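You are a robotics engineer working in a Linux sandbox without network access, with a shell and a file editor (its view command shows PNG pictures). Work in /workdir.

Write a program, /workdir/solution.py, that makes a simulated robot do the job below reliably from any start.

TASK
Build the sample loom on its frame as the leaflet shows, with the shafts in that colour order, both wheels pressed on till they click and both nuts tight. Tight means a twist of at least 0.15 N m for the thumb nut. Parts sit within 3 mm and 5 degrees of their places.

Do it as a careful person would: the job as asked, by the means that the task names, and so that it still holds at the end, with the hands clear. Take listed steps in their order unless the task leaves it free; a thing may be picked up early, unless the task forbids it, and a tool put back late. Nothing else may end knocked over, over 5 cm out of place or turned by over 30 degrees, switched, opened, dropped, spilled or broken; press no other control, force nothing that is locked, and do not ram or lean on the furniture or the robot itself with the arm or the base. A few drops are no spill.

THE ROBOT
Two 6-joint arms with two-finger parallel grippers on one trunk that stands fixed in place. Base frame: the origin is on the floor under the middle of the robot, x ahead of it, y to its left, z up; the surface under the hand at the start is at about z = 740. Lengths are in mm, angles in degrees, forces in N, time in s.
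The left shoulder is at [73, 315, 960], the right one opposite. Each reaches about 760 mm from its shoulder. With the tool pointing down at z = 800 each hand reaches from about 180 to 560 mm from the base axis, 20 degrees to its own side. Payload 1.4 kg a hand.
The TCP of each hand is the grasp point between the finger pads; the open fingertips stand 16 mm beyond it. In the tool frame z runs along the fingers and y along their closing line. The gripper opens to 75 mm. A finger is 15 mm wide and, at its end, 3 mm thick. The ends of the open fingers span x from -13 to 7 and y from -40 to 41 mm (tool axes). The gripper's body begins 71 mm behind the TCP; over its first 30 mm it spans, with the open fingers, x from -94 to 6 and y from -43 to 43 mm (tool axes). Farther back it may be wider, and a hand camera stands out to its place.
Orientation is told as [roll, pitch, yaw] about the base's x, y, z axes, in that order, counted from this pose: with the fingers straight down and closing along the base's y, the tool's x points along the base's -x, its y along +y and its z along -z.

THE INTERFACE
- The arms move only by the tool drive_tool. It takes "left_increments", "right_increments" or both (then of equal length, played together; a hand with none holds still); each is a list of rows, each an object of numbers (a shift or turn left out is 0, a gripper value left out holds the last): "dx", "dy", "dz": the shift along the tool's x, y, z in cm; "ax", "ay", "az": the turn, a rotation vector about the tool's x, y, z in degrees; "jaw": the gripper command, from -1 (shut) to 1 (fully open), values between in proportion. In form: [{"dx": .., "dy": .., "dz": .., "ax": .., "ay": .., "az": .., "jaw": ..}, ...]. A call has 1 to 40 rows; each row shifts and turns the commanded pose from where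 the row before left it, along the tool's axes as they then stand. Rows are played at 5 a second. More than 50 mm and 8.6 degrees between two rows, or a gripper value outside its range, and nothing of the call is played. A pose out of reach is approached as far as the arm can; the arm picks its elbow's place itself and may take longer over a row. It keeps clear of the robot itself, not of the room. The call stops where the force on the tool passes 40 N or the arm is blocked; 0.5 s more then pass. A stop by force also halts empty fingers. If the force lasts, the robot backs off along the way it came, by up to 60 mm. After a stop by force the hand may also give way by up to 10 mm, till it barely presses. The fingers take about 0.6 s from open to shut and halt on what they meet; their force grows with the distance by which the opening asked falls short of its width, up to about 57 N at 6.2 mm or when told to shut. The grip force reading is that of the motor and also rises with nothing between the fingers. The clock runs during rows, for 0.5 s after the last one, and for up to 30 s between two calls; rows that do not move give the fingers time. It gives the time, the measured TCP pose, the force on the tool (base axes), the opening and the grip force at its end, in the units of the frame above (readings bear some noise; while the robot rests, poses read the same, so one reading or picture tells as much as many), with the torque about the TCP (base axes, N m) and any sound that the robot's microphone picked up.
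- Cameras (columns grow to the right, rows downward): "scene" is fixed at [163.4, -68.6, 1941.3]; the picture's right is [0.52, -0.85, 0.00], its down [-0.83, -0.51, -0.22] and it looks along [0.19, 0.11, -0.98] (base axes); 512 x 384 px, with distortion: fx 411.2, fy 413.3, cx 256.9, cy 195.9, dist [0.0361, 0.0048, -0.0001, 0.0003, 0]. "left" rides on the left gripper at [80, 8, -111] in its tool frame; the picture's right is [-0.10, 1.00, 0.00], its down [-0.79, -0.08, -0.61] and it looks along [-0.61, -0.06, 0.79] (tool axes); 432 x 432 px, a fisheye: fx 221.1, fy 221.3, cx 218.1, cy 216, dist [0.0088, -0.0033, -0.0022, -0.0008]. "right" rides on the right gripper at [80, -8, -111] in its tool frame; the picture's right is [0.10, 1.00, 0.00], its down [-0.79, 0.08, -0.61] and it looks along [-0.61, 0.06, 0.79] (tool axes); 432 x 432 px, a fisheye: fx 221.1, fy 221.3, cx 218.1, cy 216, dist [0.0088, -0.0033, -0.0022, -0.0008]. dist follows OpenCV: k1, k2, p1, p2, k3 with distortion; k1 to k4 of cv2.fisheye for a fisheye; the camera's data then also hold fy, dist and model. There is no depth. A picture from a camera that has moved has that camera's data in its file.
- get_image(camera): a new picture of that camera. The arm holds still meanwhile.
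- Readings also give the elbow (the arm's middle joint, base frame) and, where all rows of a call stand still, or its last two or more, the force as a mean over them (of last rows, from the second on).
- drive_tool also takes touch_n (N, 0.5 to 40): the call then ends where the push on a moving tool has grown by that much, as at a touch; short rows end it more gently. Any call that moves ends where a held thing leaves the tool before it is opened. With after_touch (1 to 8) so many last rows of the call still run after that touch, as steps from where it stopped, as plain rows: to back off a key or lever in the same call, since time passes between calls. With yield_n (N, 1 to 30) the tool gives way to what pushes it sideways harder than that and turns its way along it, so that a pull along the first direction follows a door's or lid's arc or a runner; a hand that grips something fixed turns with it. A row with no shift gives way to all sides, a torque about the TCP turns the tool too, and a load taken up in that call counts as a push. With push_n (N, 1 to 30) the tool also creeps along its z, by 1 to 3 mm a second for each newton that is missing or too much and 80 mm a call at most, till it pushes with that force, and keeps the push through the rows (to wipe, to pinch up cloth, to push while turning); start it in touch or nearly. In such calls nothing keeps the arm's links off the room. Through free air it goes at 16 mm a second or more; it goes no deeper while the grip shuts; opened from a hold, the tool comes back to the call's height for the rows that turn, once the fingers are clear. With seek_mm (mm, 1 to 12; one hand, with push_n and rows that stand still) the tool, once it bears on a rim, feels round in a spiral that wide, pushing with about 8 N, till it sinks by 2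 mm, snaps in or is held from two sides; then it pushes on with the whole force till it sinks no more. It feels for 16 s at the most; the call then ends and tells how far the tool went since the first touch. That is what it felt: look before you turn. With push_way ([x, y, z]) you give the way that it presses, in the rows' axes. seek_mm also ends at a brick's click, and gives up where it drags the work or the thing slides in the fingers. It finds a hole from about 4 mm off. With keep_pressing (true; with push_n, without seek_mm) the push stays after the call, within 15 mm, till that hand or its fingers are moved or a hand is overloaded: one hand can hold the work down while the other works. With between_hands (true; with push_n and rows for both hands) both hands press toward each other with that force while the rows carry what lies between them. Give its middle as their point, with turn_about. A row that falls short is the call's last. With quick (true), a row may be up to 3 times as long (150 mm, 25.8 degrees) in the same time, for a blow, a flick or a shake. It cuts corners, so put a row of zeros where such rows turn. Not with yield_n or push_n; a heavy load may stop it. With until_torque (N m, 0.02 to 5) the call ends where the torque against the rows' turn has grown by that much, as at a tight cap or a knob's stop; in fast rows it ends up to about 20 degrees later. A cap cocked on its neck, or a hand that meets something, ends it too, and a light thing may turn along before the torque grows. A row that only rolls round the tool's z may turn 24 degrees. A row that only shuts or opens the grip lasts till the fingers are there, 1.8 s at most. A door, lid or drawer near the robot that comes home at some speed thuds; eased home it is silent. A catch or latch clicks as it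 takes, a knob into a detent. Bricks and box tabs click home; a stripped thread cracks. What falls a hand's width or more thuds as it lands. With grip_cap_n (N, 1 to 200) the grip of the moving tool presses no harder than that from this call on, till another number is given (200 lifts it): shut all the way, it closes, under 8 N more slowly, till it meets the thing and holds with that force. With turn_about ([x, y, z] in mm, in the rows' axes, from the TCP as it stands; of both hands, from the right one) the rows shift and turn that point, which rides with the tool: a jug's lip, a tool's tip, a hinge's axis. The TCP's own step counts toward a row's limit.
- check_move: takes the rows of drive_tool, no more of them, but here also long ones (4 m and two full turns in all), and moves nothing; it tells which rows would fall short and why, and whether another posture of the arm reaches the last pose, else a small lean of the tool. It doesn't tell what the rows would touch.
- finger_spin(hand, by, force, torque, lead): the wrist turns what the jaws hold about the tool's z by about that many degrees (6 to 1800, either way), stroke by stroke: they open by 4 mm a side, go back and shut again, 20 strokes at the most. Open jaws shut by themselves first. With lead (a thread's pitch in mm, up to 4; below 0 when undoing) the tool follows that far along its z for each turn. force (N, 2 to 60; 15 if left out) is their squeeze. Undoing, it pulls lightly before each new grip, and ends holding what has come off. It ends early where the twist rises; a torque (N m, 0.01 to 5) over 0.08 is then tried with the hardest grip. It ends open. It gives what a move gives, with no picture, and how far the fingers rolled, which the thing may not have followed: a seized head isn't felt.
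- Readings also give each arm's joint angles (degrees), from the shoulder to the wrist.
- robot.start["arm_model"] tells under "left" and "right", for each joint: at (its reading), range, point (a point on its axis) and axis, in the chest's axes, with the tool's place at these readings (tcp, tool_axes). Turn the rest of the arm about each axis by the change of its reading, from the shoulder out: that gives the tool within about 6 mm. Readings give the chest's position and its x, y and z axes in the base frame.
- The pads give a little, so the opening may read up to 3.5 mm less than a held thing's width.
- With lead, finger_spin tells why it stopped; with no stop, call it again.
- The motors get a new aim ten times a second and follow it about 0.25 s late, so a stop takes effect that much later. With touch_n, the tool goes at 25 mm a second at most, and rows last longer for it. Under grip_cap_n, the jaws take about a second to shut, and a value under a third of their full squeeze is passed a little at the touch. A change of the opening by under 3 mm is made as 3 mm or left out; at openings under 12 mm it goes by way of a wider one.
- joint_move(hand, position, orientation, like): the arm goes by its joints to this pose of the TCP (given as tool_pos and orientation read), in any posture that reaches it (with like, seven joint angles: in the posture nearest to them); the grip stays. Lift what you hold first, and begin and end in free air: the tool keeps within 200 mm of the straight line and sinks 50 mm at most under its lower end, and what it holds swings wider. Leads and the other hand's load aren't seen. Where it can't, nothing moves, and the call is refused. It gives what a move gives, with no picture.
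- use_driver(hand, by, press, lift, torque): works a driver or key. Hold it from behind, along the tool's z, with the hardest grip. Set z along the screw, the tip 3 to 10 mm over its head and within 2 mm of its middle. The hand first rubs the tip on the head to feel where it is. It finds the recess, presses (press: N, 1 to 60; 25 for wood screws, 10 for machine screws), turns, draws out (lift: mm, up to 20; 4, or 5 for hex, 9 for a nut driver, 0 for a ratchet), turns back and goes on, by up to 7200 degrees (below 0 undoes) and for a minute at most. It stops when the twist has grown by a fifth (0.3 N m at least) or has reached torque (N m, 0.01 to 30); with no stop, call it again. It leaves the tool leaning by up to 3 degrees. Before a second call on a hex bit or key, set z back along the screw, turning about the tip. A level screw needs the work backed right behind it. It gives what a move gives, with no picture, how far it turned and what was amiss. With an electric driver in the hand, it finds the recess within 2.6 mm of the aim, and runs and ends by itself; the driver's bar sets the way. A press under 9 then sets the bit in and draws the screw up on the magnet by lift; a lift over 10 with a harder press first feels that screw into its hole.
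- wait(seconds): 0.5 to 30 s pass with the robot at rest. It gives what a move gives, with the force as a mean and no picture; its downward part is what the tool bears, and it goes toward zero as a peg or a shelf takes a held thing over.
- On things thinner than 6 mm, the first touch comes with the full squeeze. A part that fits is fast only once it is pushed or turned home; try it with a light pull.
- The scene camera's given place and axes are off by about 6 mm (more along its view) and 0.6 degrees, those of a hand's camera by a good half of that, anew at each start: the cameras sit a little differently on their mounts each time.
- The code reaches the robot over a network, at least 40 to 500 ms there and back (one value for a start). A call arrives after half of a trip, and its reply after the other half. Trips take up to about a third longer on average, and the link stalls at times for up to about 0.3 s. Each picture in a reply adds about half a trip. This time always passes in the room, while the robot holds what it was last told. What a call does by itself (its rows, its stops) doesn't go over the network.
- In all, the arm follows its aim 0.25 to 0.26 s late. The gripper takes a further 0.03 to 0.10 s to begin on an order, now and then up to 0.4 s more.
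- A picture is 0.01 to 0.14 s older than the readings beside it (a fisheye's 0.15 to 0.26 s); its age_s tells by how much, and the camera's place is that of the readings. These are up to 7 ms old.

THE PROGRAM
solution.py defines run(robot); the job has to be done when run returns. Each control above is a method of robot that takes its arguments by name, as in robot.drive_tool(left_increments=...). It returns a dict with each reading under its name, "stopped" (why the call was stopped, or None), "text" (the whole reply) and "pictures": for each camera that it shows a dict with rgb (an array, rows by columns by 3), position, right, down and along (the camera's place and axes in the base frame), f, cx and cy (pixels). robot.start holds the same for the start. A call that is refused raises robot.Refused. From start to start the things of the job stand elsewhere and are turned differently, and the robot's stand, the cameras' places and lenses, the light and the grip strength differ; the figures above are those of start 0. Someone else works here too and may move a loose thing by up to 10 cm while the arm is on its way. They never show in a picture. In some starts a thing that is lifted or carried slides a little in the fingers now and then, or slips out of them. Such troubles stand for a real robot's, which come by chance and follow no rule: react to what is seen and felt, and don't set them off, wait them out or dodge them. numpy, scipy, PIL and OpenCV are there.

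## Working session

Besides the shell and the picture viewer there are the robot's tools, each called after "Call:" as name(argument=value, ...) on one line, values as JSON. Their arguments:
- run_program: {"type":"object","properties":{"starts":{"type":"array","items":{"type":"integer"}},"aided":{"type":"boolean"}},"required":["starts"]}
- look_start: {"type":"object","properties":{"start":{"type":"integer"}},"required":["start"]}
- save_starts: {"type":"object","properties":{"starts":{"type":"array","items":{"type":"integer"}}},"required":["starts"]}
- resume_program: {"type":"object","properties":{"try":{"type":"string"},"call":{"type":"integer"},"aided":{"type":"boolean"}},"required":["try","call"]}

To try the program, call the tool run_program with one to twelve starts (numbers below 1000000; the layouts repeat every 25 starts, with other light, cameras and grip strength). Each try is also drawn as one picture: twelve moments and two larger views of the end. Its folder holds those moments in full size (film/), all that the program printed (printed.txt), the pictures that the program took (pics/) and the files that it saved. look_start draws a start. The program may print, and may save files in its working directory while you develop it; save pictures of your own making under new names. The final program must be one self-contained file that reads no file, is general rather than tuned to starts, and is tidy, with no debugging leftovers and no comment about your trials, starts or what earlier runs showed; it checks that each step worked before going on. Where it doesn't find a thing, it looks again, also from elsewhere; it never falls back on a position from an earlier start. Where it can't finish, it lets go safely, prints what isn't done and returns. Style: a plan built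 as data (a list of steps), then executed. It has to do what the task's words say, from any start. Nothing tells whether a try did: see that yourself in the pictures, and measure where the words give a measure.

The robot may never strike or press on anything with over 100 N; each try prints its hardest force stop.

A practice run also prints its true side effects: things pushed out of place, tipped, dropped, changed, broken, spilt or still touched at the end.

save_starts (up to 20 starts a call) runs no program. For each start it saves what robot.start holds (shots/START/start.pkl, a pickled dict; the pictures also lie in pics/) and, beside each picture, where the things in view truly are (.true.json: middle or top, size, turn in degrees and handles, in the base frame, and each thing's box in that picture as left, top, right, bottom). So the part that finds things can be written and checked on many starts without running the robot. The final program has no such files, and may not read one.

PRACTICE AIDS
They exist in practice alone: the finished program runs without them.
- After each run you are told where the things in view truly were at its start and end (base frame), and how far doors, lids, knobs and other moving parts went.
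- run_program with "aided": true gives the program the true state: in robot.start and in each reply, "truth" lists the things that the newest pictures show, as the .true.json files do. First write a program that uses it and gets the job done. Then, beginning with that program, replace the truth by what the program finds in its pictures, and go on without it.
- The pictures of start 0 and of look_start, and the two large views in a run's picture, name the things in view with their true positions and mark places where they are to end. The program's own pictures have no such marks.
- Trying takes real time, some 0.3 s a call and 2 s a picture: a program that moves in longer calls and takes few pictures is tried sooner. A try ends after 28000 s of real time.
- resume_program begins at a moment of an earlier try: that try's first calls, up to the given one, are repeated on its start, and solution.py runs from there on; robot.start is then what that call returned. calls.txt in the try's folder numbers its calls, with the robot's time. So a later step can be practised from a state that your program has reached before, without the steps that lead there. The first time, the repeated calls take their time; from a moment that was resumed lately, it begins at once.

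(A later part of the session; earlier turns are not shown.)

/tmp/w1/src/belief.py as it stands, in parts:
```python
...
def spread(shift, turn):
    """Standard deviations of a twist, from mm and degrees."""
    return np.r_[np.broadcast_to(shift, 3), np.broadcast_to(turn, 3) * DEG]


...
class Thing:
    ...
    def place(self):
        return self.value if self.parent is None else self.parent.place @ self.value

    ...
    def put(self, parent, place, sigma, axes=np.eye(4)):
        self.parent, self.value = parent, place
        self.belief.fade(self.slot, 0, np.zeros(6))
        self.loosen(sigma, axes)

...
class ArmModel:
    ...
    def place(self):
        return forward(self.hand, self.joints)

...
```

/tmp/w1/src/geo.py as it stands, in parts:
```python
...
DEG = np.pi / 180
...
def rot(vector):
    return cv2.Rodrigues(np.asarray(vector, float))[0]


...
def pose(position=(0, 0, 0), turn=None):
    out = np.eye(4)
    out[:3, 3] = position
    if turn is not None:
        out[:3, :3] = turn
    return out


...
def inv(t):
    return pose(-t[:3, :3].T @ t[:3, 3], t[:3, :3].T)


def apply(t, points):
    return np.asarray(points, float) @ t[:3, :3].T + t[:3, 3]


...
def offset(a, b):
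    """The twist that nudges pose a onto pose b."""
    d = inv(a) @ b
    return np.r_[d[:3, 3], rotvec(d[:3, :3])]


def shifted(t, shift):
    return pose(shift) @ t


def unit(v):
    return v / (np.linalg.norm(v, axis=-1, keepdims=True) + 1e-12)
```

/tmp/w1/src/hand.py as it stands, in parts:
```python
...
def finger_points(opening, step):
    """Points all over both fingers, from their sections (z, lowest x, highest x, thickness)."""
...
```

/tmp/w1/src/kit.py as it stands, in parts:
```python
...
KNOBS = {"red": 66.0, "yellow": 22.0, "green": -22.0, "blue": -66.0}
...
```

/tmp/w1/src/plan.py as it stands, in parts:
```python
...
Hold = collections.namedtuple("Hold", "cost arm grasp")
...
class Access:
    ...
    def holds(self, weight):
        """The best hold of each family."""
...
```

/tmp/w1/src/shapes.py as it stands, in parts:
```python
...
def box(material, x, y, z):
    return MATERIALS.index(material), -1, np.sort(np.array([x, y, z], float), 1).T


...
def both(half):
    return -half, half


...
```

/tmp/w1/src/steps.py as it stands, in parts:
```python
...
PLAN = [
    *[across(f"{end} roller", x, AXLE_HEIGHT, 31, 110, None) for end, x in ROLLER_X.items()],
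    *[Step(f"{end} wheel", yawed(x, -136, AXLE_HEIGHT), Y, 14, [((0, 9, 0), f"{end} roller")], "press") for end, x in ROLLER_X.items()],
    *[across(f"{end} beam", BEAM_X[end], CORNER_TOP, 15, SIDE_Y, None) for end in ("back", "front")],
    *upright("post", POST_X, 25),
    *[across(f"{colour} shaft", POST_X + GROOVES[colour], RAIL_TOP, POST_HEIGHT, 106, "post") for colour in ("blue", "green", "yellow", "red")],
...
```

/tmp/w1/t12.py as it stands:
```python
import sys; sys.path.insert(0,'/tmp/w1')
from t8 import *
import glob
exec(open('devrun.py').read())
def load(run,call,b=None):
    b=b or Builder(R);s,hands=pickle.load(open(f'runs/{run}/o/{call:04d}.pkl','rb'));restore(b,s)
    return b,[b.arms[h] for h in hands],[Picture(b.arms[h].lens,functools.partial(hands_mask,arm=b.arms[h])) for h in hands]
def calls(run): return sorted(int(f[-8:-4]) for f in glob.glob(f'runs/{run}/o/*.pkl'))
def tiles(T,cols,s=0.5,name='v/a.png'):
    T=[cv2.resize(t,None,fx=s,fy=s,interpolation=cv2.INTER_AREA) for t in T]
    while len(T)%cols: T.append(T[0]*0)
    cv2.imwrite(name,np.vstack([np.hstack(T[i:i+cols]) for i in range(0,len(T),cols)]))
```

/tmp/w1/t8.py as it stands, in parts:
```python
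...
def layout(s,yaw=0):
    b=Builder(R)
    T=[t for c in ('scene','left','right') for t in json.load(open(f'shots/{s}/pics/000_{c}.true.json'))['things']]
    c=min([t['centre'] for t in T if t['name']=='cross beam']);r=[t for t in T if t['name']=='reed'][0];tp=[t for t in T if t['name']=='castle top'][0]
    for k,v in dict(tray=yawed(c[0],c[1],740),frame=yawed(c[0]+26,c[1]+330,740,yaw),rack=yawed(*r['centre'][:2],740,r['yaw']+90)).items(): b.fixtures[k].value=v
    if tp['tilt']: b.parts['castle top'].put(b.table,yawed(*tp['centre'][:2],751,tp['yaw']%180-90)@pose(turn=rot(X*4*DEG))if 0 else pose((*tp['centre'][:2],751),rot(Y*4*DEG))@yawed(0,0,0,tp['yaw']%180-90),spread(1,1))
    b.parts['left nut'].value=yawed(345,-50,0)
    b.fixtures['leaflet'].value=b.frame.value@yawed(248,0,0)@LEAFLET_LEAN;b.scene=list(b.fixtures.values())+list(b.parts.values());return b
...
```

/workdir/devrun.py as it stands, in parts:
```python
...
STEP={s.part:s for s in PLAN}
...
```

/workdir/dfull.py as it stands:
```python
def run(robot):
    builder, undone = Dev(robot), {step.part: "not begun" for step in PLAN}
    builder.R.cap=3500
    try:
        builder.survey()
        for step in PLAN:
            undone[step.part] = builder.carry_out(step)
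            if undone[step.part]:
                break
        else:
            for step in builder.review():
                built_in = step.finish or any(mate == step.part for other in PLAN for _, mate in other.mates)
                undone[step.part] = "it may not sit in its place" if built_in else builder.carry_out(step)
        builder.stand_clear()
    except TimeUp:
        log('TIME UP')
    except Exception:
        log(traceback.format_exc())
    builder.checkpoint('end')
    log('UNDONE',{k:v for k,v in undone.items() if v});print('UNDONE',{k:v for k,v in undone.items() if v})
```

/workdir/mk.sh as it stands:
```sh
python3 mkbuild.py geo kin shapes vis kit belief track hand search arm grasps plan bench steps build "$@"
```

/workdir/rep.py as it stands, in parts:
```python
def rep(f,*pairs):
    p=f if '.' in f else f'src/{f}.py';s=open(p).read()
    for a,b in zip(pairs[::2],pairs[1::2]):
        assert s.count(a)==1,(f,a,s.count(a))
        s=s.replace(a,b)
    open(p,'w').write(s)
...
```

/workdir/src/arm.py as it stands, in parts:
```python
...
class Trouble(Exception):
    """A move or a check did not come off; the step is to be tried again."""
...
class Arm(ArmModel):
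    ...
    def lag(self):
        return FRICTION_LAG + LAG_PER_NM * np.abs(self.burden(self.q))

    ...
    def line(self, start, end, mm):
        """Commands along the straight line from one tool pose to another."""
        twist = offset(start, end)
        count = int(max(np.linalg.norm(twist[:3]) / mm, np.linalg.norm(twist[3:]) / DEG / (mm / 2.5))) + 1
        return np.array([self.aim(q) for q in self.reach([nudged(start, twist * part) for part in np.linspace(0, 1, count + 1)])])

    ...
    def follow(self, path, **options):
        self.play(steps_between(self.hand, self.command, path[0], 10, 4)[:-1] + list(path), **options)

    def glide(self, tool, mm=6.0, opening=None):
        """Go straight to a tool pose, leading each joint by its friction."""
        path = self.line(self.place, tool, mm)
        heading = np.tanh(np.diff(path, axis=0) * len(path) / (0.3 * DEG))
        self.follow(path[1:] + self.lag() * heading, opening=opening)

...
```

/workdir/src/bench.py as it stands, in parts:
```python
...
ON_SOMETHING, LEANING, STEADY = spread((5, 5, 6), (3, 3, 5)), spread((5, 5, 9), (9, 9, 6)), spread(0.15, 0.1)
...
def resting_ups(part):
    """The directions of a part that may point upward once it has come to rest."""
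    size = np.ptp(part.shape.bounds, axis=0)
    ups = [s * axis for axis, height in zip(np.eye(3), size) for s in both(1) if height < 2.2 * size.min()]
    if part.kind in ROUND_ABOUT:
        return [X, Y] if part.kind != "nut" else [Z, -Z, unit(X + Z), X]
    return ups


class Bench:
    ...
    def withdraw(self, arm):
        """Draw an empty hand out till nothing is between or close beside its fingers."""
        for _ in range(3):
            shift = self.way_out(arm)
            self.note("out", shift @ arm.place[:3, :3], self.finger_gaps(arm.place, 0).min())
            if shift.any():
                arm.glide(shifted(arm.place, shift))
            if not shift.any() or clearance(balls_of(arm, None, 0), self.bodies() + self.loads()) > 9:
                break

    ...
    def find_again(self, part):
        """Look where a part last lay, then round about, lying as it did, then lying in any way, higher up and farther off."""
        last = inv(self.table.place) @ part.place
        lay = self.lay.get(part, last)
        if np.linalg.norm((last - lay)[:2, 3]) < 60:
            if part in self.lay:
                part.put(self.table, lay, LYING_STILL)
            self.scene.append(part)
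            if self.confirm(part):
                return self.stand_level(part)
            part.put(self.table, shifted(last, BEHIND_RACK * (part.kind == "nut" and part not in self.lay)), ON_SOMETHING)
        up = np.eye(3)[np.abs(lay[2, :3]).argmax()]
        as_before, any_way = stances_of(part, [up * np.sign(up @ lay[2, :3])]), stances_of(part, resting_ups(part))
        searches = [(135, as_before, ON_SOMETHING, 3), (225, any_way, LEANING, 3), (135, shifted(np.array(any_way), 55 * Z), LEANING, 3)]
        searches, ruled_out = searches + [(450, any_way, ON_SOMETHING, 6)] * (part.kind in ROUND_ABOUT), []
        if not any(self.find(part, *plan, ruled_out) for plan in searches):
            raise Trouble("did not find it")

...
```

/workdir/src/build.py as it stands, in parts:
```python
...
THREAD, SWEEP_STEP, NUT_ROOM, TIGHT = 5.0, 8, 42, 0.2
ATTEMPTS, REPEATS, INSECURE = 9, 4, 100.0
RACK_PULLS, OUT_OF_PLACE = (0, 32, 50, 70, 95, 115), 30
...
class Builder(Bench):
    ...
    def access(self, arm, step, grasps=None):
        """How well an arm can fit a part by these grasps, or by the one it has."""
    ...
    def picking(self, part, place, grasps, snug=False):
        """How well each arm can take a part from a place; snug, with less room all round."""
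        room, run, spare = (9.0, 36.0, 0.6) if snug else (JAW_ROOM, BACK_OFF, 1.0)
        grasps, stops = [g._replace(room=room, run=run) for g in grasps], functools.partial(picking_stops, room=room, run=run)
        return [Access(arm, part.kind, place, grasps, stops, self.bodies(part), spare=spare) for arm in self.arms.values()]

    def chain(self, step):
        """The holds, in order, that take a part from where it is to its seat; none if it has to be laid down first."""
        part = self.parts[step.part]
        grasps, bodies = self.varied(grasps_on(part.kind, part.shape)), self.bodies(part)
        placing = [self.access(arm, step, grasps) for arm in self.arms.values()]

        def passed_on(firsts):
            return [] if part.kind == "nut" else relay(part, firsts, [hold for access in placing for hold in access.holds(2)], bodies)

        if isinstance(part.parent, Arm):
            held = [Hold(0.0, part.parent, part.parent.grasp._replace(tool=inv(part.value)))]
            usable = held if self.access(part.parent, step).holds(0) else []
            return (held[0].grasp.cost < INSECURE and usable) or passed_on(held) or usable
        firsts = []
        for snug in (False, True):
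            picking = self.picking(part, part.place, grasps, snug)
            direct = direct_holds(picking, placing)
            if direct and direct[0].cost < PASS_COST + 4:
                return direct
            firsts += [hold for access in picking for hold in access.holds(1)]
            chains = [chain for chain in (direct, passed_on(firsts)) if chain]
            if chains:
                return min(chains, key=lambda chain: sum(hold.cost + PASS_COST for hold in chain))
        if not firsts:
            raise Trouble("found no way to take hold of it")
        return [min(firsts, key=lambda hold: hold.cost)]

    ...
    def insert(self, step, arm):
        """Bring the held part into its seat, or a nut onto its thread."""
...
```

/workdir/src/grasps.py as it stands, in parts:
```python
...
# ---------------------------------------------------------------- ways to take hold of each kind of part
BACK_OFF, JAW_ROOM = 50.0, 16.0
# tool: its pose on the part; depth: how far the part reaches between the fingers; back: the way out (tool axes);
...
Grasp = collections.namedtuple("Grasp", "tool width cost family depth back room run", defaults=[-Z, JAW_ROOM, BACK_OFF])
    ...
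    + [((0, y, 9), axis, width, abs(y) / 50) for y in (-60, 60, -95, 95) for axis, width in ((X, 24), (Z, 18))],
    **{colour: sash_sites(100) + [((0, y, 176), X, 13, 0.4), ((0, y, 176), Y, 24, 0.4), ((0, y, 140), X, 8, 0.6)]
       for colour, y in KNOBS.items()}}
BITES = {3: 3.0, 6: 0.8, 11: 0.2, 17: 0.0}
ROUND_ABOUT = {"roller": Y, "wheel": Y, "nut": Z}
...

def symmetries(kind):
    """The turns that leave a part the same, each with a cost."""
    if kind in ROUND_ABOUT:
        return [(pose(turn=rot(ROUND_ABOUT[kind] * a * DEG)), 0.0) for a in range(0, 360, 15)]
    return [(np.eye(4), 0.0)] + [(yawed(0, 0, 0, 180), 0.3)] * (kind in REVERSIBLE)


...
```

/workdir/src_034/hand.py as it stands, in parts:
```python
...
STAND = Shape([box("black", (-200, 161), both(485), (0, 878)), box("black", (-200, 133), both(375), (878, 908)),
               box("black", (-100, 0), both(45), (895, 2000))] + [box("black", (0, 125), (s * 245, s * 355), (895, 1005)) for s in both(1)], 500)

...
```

```bash
cd /workdir && mkdir -p src_035 && cp src/*.py src_035/ && cat > /tmp/e.py <<'EOF'
from rep import *
rep('hand','box("black", (0, 125), (s * 245, s * 355), (895, 1005))','box("black", (0, 137), (s * 240, s * 360), (895, 1017))')
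rep('arm','''    def glide(self, tool, mm=6.0, opening=None):
        """Go straight to a tool pose, leading each joint by its friction."""
        path = self.line(self.place, tool, mm)
''','''    def glide(self, tool, mm=6.0, sink=0.0):
        """Go straight to a tool pose, or that much below the line to it, leading each joint by its friction."""
        path = self.line(shifted(self.place, -Z * sink), shifted(tool, -Z * sink), mm)
''','''        self.follow(path[1:] + self.lag() * heading, opening=opening)''','''        self.follow(path[1:] + self.lag() * heading)''')
rep('bench','''        """Draw an empty hand out till nothing is between or close beside its fingers."""''',
'''        """Draw an empty hand out till nothing is between or close beside its fingers; a finger under a part is kept low."""''',
'''                arm.glide(shifted(arm.place, shift))
''','''                arm.glide(shifted(arm.place, shift), sink=8 * arm.place[2, 1] ** 2)
''',
'''[Z, -Z, unit(X + Z), X]''','''[Z, unit(X + Z), X]''',
'''        searches = [(135, as_before, ON_SOMETHING, 3), (225, any_way, LEANING, 3), (135, shifted(np.array(any_way), 55 * Z), LEANING, 3)]
        searches, ruled_out = searches + [(450, any_way, ON_SOMETHING, 6)] * (part.kind in ROUND_ABOUT), []
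''','''        ruled_out, searches = [], [
            (135, as_before, ON_SOMETHING, 3), *[(270, as_before, ON_SOMETHING, 4)] * (part not in self.lay), (225, any_way, LEANING, 3),
            (135, shifted(np.array(any_way), 55 * Z), LEANING, 3), *[(450, any_way, ON_SOMETHING, 6)] * (part.kind in ROUND_ABOUT)]
''')
rep('grasps','''BACK_OFF, JAW_ROOM = 50.0, 16.0''','''BACK_OFF, JAW_ROOM, INSECURE = 50.0, 16.0, 100.0''',
'''((0, y, 140), X, 8, 0.6)]
       for colour, y in KNOBS.items()}}''','''((0, y, 140), X, 8, 0.6),
                                  ((0, y, 125), Y, 16, 2.5)] for colour, y in KNOBS.items()}}''',
'''def symmetries(kind):''','''def face_grasps(shape):
    """Fingertips across a rail or a stile of a sash that lies flat; good only for passing it to the other hand."""
    found, height = [], min(shape.bounds[1, 2], 100)
    sites = [((0, y, z), Z, 13) for y in (0, -45, 45) for z in (6.5, height - 6.5)] + [((0, y, 50), Y, 12) for y in both(102)]
    for (point, closing, width), side, sign, lean in itertools.product(sites, both(1), both(1), range(-45, 46, 15)):
        tool = pose(point, np.c_[np.cross(sign * closing, side * X), sign * closing, side * X] @ rot(Y * lean * DEG)) @ pose((2, 0, -16))
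        deepest = (side * apply(tool, np.vstack(finger_points(width, 8)))[:, 0]).max()
        cost = INSECURE + abs(lean) / 15 + abs(point[1]) / 50
        found.append(Grasp(shifted(tool, side * X * (1.7 - deepest)), width, cost, len(found), 10))
    return found


def symmetries(kind):''')
rep('build','''ATTEMPTS, REPEATS, INSECURE = 9, 4, 100.0''','''ATTEMPTS, REPEATS = 9, 4''',
'''            held = [Hold(0.0, part.parent, part.parent.grasp._replace(tool=inv(part.value)))]
            usable = held if self.access(part.parent, step).holds(0) else []
            return (held[0].grasp.cost < INSECURE and usable) or passed_on(held) or usable
''','''            meant = Hold(0.0, part.parent, part.parent.grasp)
            held = [meant._replace(grasp=meant.grasp._replace(tool=inv(part.value)))]
            usable = held if self.access(part.parent, step).holds(0) else []
            chain = (meant.grasp.cost < INSECURE and usable) or passed_on(held)
            if len(chain) not in (1, 2) and np.abs(offset(meant.grasp.tool, inv(part.value)) / spread(4, 4)).max() < 1:
                chain = min(chain, passed_on([meant]), key=lambda holds: len(holds) or np.inf)
            return chain or usable
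''',
'''        if not firsts:
            raise Trouble("found no way to take hold of it")''','''        if not firsts and part.kind in ("reed", *KNOBS):
            firsts = [hold for access in self.picking(part, part.place, face_grasps(part.shape), True) for hold in access.holds(1)]
        if not firsts:
            raise Trouble("found no way to take hold of it")''')
EOF
PYTHONPATH=. python3 /tmp/e.py && grep -n "glide(.*opening" src/*.py; grep -n "cap" dfull.py; sed -i 's/3500/4000/' dfull.py; sh mk.sh devrun.py dfull.py; head -12 t8.py; cat > /tmp/a.py <<'EOF'
import sys,time; sys.path.insert(0,'/workdir')
from t12 import *
def show(ch): return [f'{h.arm.hand} c={h.cost:.1f} p={h.grasp.tool[:3,3].round()} z={h.grasp.tool[:3,2].round(1)} y={h.grasp.tool[:3,1].round(1)}' for h in ch]
b=None
for run,c,name in (('035_start305',858,'red shaft'),('035_start305',788,'red shaft'),('035_start324',1189,'right beater arm'),('035_start324',1143,'right beater arm')):
    b,arms,pics=load(run,c,b);t=time.time();print(run,c,show(b.chain(STEP[name])),round(time.time()-t,1))
EOF
(OMP_NUM_THREADS=1 python3 /tmp/a.py &
export OMP_NUM_THREADS=1 OPENBLAS_NUM_THREADS=1; timeout 80 python3 mock.py a 3 17 18 "dict(slips={'reed':[150]})" | tail -5; wait); cut -c1-200 runs/m_a/log.txt | grep -v "look \|>> jump\| out "
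```

```text
3:    builder.R.cap=3500
import sys; sys.path.insert(0,'src')
from build import *
import json,time
np.set_printoptions(precision=1,suppress=True)
import pickle
class R: Refused=KeyError;start=pickle.load(open('shots/3/start.pkl','rb'))
def layout(s,yaw=0):
    b=Builder(R)
    T=[t for c in ('scene','left','right') for t in json.load(open(f'shots/{s}/pics/000_{c}.true.json'))['things']]
    c=min([t['centre'] for t in T if t['name']=='cross beam']);r=[t for t in T if t['name']=='reed'][0];tp=[t for t in T if t['name']=='castle top'][0]
    for k,v in dict(tray=yawed(c[0],c[1],740),frame=yawed(c[0]+26,c[1]+330,740,yaw),rack=yawed(*r['centre'][:2],740,r['yaw']+90)).items(): b.fixtures[k].value=v
    if tp['tilt']: b.parts['castle top'].put(b.table,yawed(*tp['centre'][:2],751,tp['yaw']%180-90)@pose(turn=rot(X*4*DEG))if 0 else pose((*tp['centre'][:2],751),rot(Y*4*DEG))@yawed(0,0,0,tp['yaw']%180-90),spread(1,1))
035_start305 858 ['left c=4.6 p=[  2.  66. 123.] z=[0.9 0.  0.3] y=[0. 1. 0.]', 'right c=0.6 p=[ 0. -6. 93.] z=[ 0.   0.9 -0.5] y=[-1.  0.  0.]', 'left c=1.2 p=[  0.  66. 173.] z=[ 0.9  0.  -0.3] y=[0. 1. 0.]'] 2.2
035_start305 788 ['right c=0.8 p=[ 0. -5. 94.] z=[ 0.   0.8 -0.6] y=[-1.  0.  0.]', 'left c=1.2 p=[  0.  66. 173.] z=[ 0.9  0.  -0.3] y=[0. 1. 0.]'] 0.7
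035_start324 1189 ['left c=0.0 p=[ 5.  0. 85.] z=[-0.5  0.  -0.9] y=[ 0. -1.  0.]', 'right c=4.2 p=[ 0.  4. 54.] z=[ 0.  -0.9 -0.3] y=[-1.  0.  0.]'] 3.8
035_start324 1143 ['left c=0.0 p=[ 5.  0. 85.] z=[-0.5  0.  -0.9] y=[ 0. -1.  0.]', 'right c=4.2 p=[ 0.  4. 54.] z=[ 0.  -0.9 -0.3] y=[-1.  0.  0.]'] 0.4
=== reed call 0 t 0 real 0 cpu 1
   0     0s chain right c=9.4 p=[  0. -81.  95.] z=[ 0.   0.3 -0.9] y=[-1.  0.  0.] |
  12    24s closing [ 1.   0.3  0.5 -0.1  0.1  0. ] [ 0.  0. -0. -0.  0.  0.]
  16    29s chain right c=0.0 p=[  0. -81.  94.] z=[-0.   0.3 -0.9] y=[-1. -0.  0.] |
   MOCK dropped reed [358.9 198.3 781.9]
   >> stopped drive_tool stopped in row 1: the held thing left the tool
  30    52s found reed 0.88 [273.7 215.  750.9] [-1.6 -3.3  5.4]
  42    73s found reed 0.69 [278.8 119.4 747.4] [ 1.7 -0.2  5.3]
  52   100s found reed 0.74 [268.1 178.4 750.4] [ -10.    -0.1 -174.5]
  65   122s found reed 0.96 [265.9 189.6 777.5] [-124.2   -6.5 -125.5]
  71   137s chain left c=100.3 p=[14. -2. 86.] z=[-1.  0.  0.] y=[0. 0. 1.] |
  84   167s closing [ 0.5 -0.1  0.1  0.   0.1  0.1] [-0.1  0.   0.1 -0.   0.1 -0.1]
  88   172s chain left c=0.0 p=[14. -3. 86.] z=[-1. -0. -0.] y=[-0.  0.  1.] | right c=6.3 p=[ -0. -39.  95.] z=[-0.  -0.3 -0.9] y=[ 1. -0.  0.] |
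 103   194s closing [-0.   0.1 -0.  -0.  -0.  -0. ] [ 0.  0. -0. -0. -0.  0.]
 109   201s chain right c=0.0 p=[  0. -39.  94.] z=[-0.  -0.3 -0.9] y=[ 1. -0. -0.] |
 124   233s    at [[-0.1  0.5] [-0.2  0.5]] [101.9 101.7] [ 0.  0. -0. -0.  0. -0.]
 125   237s entered [[-0.2  0.2  0. ] [-0.1  0.2  0. ]] [86. 86.] 5
 126   239s glided [[-0.5  0.1  0. ] [-0.4  0.1  0. ]] [69.2 69.5]
 127   241s glided [[-0.5  0.1  0. ] [-0.5  0.1  0. ]] [52.5 52.9]
 128   243s glided [[-0.3  0.2  0. ] [-0.3  0.2  0. ]] [37.2 37.2]
 129   245s glided [[-0.2  0.3  0. ] [-0.2  0.3  0. ]] [22.  21.8]
 130   247s glided [[-0.3  0.3  0. ] [-0.2  0.3  0. ]] [8.1 8. ]
 131   249s glided [[  -0.6 -211.4    0. ] [  -0.5  212.6    0. ]] [176.7 176.6]
 132   257s worked 3.00 [[-7.9 -0.7  0. ] [-6.9 -0.7  0. ]] [138.4 140.7]
 133   263s worked 2.00 [[-7.  -0.   0. ] [-6.2 -0.   0. ]] [132.9 134.7]
 134   268s worked 2.00 [[-7.  -0.1  0. ] [-6.3 -0.1  0. ]] [127.1 128.9]
 135   274s worked 2.00 [[-7.1 -0.2  0. ] [-6.3 -0.2  0. ]] [121.3 123.1]
 136   280s worked 2.00 [[-7.2 -0.2  0. ] [-6.4 -0.2  0. ]] [115.4 117.3]
 137   285s worked 2.00 [[-7.2 -0.3  0. ] [-6.5 -0.3  0. ]] [109.5 111.4]
 138   291s worked 2.00 [[-7.3 -0.3  0. ] [-6.6 -0.3  0. ]] [103.6 105.5]
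 139   296s worked 2.00 [[-7.4 -0.4  0. ] [-6.6 -0.4  0. ]] [97.6 99.5]
 140   302s worked 2.00 [[-7.5 -0.5  0. ] [-6.7 -0.4  0. ]] [91.6 93.5]
 141   308s worked 2.00 [[-7.6 -0.5  0. ] [-6.8 -0.5  0. ]] [85.6 87.5]
 142   309s glided [[-1.1  1.1  0. ] [-0.8  1.1  0. ]] [72.1 71.9]
 143   311s glided [[-1.1  1.   0. ] [-0.8  1.   0. ]] [56.2 56.2]
 144   313s glided [[-0.6  0.8  0. ] [-0.5  0.8  0. ]] [41.3 40.9]
 145   315s glided [[-0.7  0.8  0. ] [-0.6  0.8  0. ]] [26.  25.8]
 146   317s glided [[-0.7  0.8  0. ] [-0.6  0.8  0. ]] [10.6 10.5]
 147   319s glided [[  -0.7 -211.     0. ] [  -1.   213.     0. ]] [176.6 176.6]
 148   328s worked 3.00 [[-7.7 -1.   0. ] [-6.9 -1.   0. ]] [138.3 140.7]
 149   333s worked 2.00 [[-6.7 -0.3  0. ] [-6.1 -0.3  0. ]] [132.8 134.7]
 155   341s    at [[ 0.3 -0.3] [ 0.2 -0.3]] [101.9 102.1] [ 0.  0.  0. -0.  0. -0.]
 156   345s entered [[-0. -0.  0.] [ 0. -0.  0.]] [86. 86.] 5
 157   347s glided [[-0.3 -0.1  0. ] [-0.2 -0.1  0. ]] [69.1 69.6]
 158   349s glided [[-0.4 -0.1  0. ] [-0.3 -0.1  0. ]] [52.5 53. ]
 159   351s glided [[-0.2  0.1  0. ] [-0.1  0.1  0. ]] [37.3 37.3]
 160   353s glided [[-0.2  0.2  0. ] [-0.   0.2  0. ]] [22.1 22. ]
 161   355s glided [[-0.2  0.2  0. ] [-0.1  0.2  0. ]] [8.1 8. ]
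 162   356s glided [[  -0.5 -211.4    0. ] [  -0.6  212.6    0. ]] [176.4 176.6]
 163   365s worked 3.00 [[-7.8 -0.9  0. ] [-6.9 -0.9  0. ]] [138.3 140.6]
 164   371s worked 2.00 [[-7.  -0.   0. ] [-6.2 -0.   0. ]] [132.8 134.6]
 165   376s worked 2.00 [[-7.  -0.1  0. ] [-6.3 -0.1  0. ]] [127.  128.8]
 166   382s worked 2.00 [[-7.1 -0.2  0. ] [-6.3 -0.2  0. ]] [121.1 123. ]
 167   387s worked 2.00 [[-7.2 -0.2  0. ] [-6.4 -0.2  0. ]] [115.3 117.2]
 168   393s worked 2.00 [[-7.2 -0.3  0. ] [-6.5 -0.3  0. ]] [109.4 111.3]
 169   399s worked 2.00 [[-7.3 -0.3  0. ] [-6.6 -0.3  0. ]] [103.5 105.4]
 170   404s worked 2.00 [[-7.4 -0.4  0. ] [-6.6 -0.4  0. ]] [97.5 99.4]
 171   410s worked 2.00 [[-7.5 -0.5  0. ] [-6.7 -0.5  0. ]] [91.5 93.4]
 172   415s worked 2.00 [[-7.6 -0.5  0. ] [-6.8 -0.5  0. ]] [85.5 87.4]
 173   417s glided [[-0.9  0.9  0. ] [-0.7  0.9  0. ]] [72.  71.8]
 174   419s glided [[-0.9  0.7  0. ] [-0.7  0.7  0. ]] [56.1 56.1]
 175   421s glided [[-0.7  0.9  0. ] [-0.6  0.9  0. ]] [41.2 40.9]
 176   423s glided [[-0.7  0.8  0. ] [-0.6  0.8  0. ]] [25.9 25.7]
 177   425s glided [[-0.8  0.8  0. ] [-0.7  0.8  0. ]] [10.5 10.3]
 178   427s glided [[-0.8  0.8  0. ] [-0.7  0.8  0. ]] [-2.9 -3.1]
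 181   428s    at [[-0.1  0.4] [-0.4  0.4]] [-3.  -3.2] [ 0.  0.  0. -0.  0. -0.]
   MOCK dropped reed [ 313.4 -114.8  858.6]
```

```bash
cd /workdir && cat > /tmp/a.py <<'EOF'
import sys,time; sys.path.insert(0,'/workdir')
from t8 import *
for s in range(int(sys.argv[1]),25,2):
    try: b=layout(s)
    except FileNotFoundError: continue
    out=[]
    for st in PLAN:
        if st.part in ('red shaft','reed'):
            ch=b.chain(st);out.append(''.join(h.arm.hand[0] for h in ch)+f' {sum(h.cost for h in ch):.1f}')
        b.parts[st.part].put(b.frame,st.seat,spread(1,1))
    print(s,out,flush=True)
EOF
export OMP_NUM_THREADS=1 OPENBLAS_NUM_THREADS=1; timeout 50 python3 /tmp/a.py 0 > /tmp/o0 & timeout 50 python3 /tmp/a.py 1 > /tmp/o1; wait; sort -n /tmp/o0 /tmp/o1 | tr '\n' ' '; sh mk.sh devrun.py dfull.py; python3 -c "import solution"
```

```text
0 ['l 2.5', 'l 6.7'] 1 ['l 2.5', 'lr 8.8'] 2 ['rl 2.1', 'r 11.0'] 3 ['rl 2.0', 'r 9.4'] 4 ['r 8.3', 'r 7.6'] 5 ['rl 2.0', 'r 8.6'] 6 ['rl 2.4', 'l 8.6'] 7 ['rl 2.1', 'r 6.5'] 8 ['rl 2.1', 'l 8.3'] 9 ['rl 1.9', 'r 7.3'] 10 ['l 5.1', 'l 6.1'] 11 ['r 4.5', 'r 10.4'] 12 ['r 3.8', 'r 5.9'] 13 ['l 4.7', 'r 9.8'] 14 ['l 3.3', 'lr 8.5'] 15 ['rl 2.0', 'r 10.4'] 16 ['rl 1.9', 'r 8.2'] 17 ['l 3.1', 'r 11.6'] 18 ['rl 1.9', 'l 7.7'] 19 ['rl 2.1', 'l 6.4'] 20 ['rl 2.0', 'r 8.3'] 21 ['rl 1.9', 'r 6.9'] 22 ['rl 2.6', 'l 6.8'] 23 ['rl 2.2', 'r 11.2'] 24 ['rl 2.0', 'r 6.1'] 
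```

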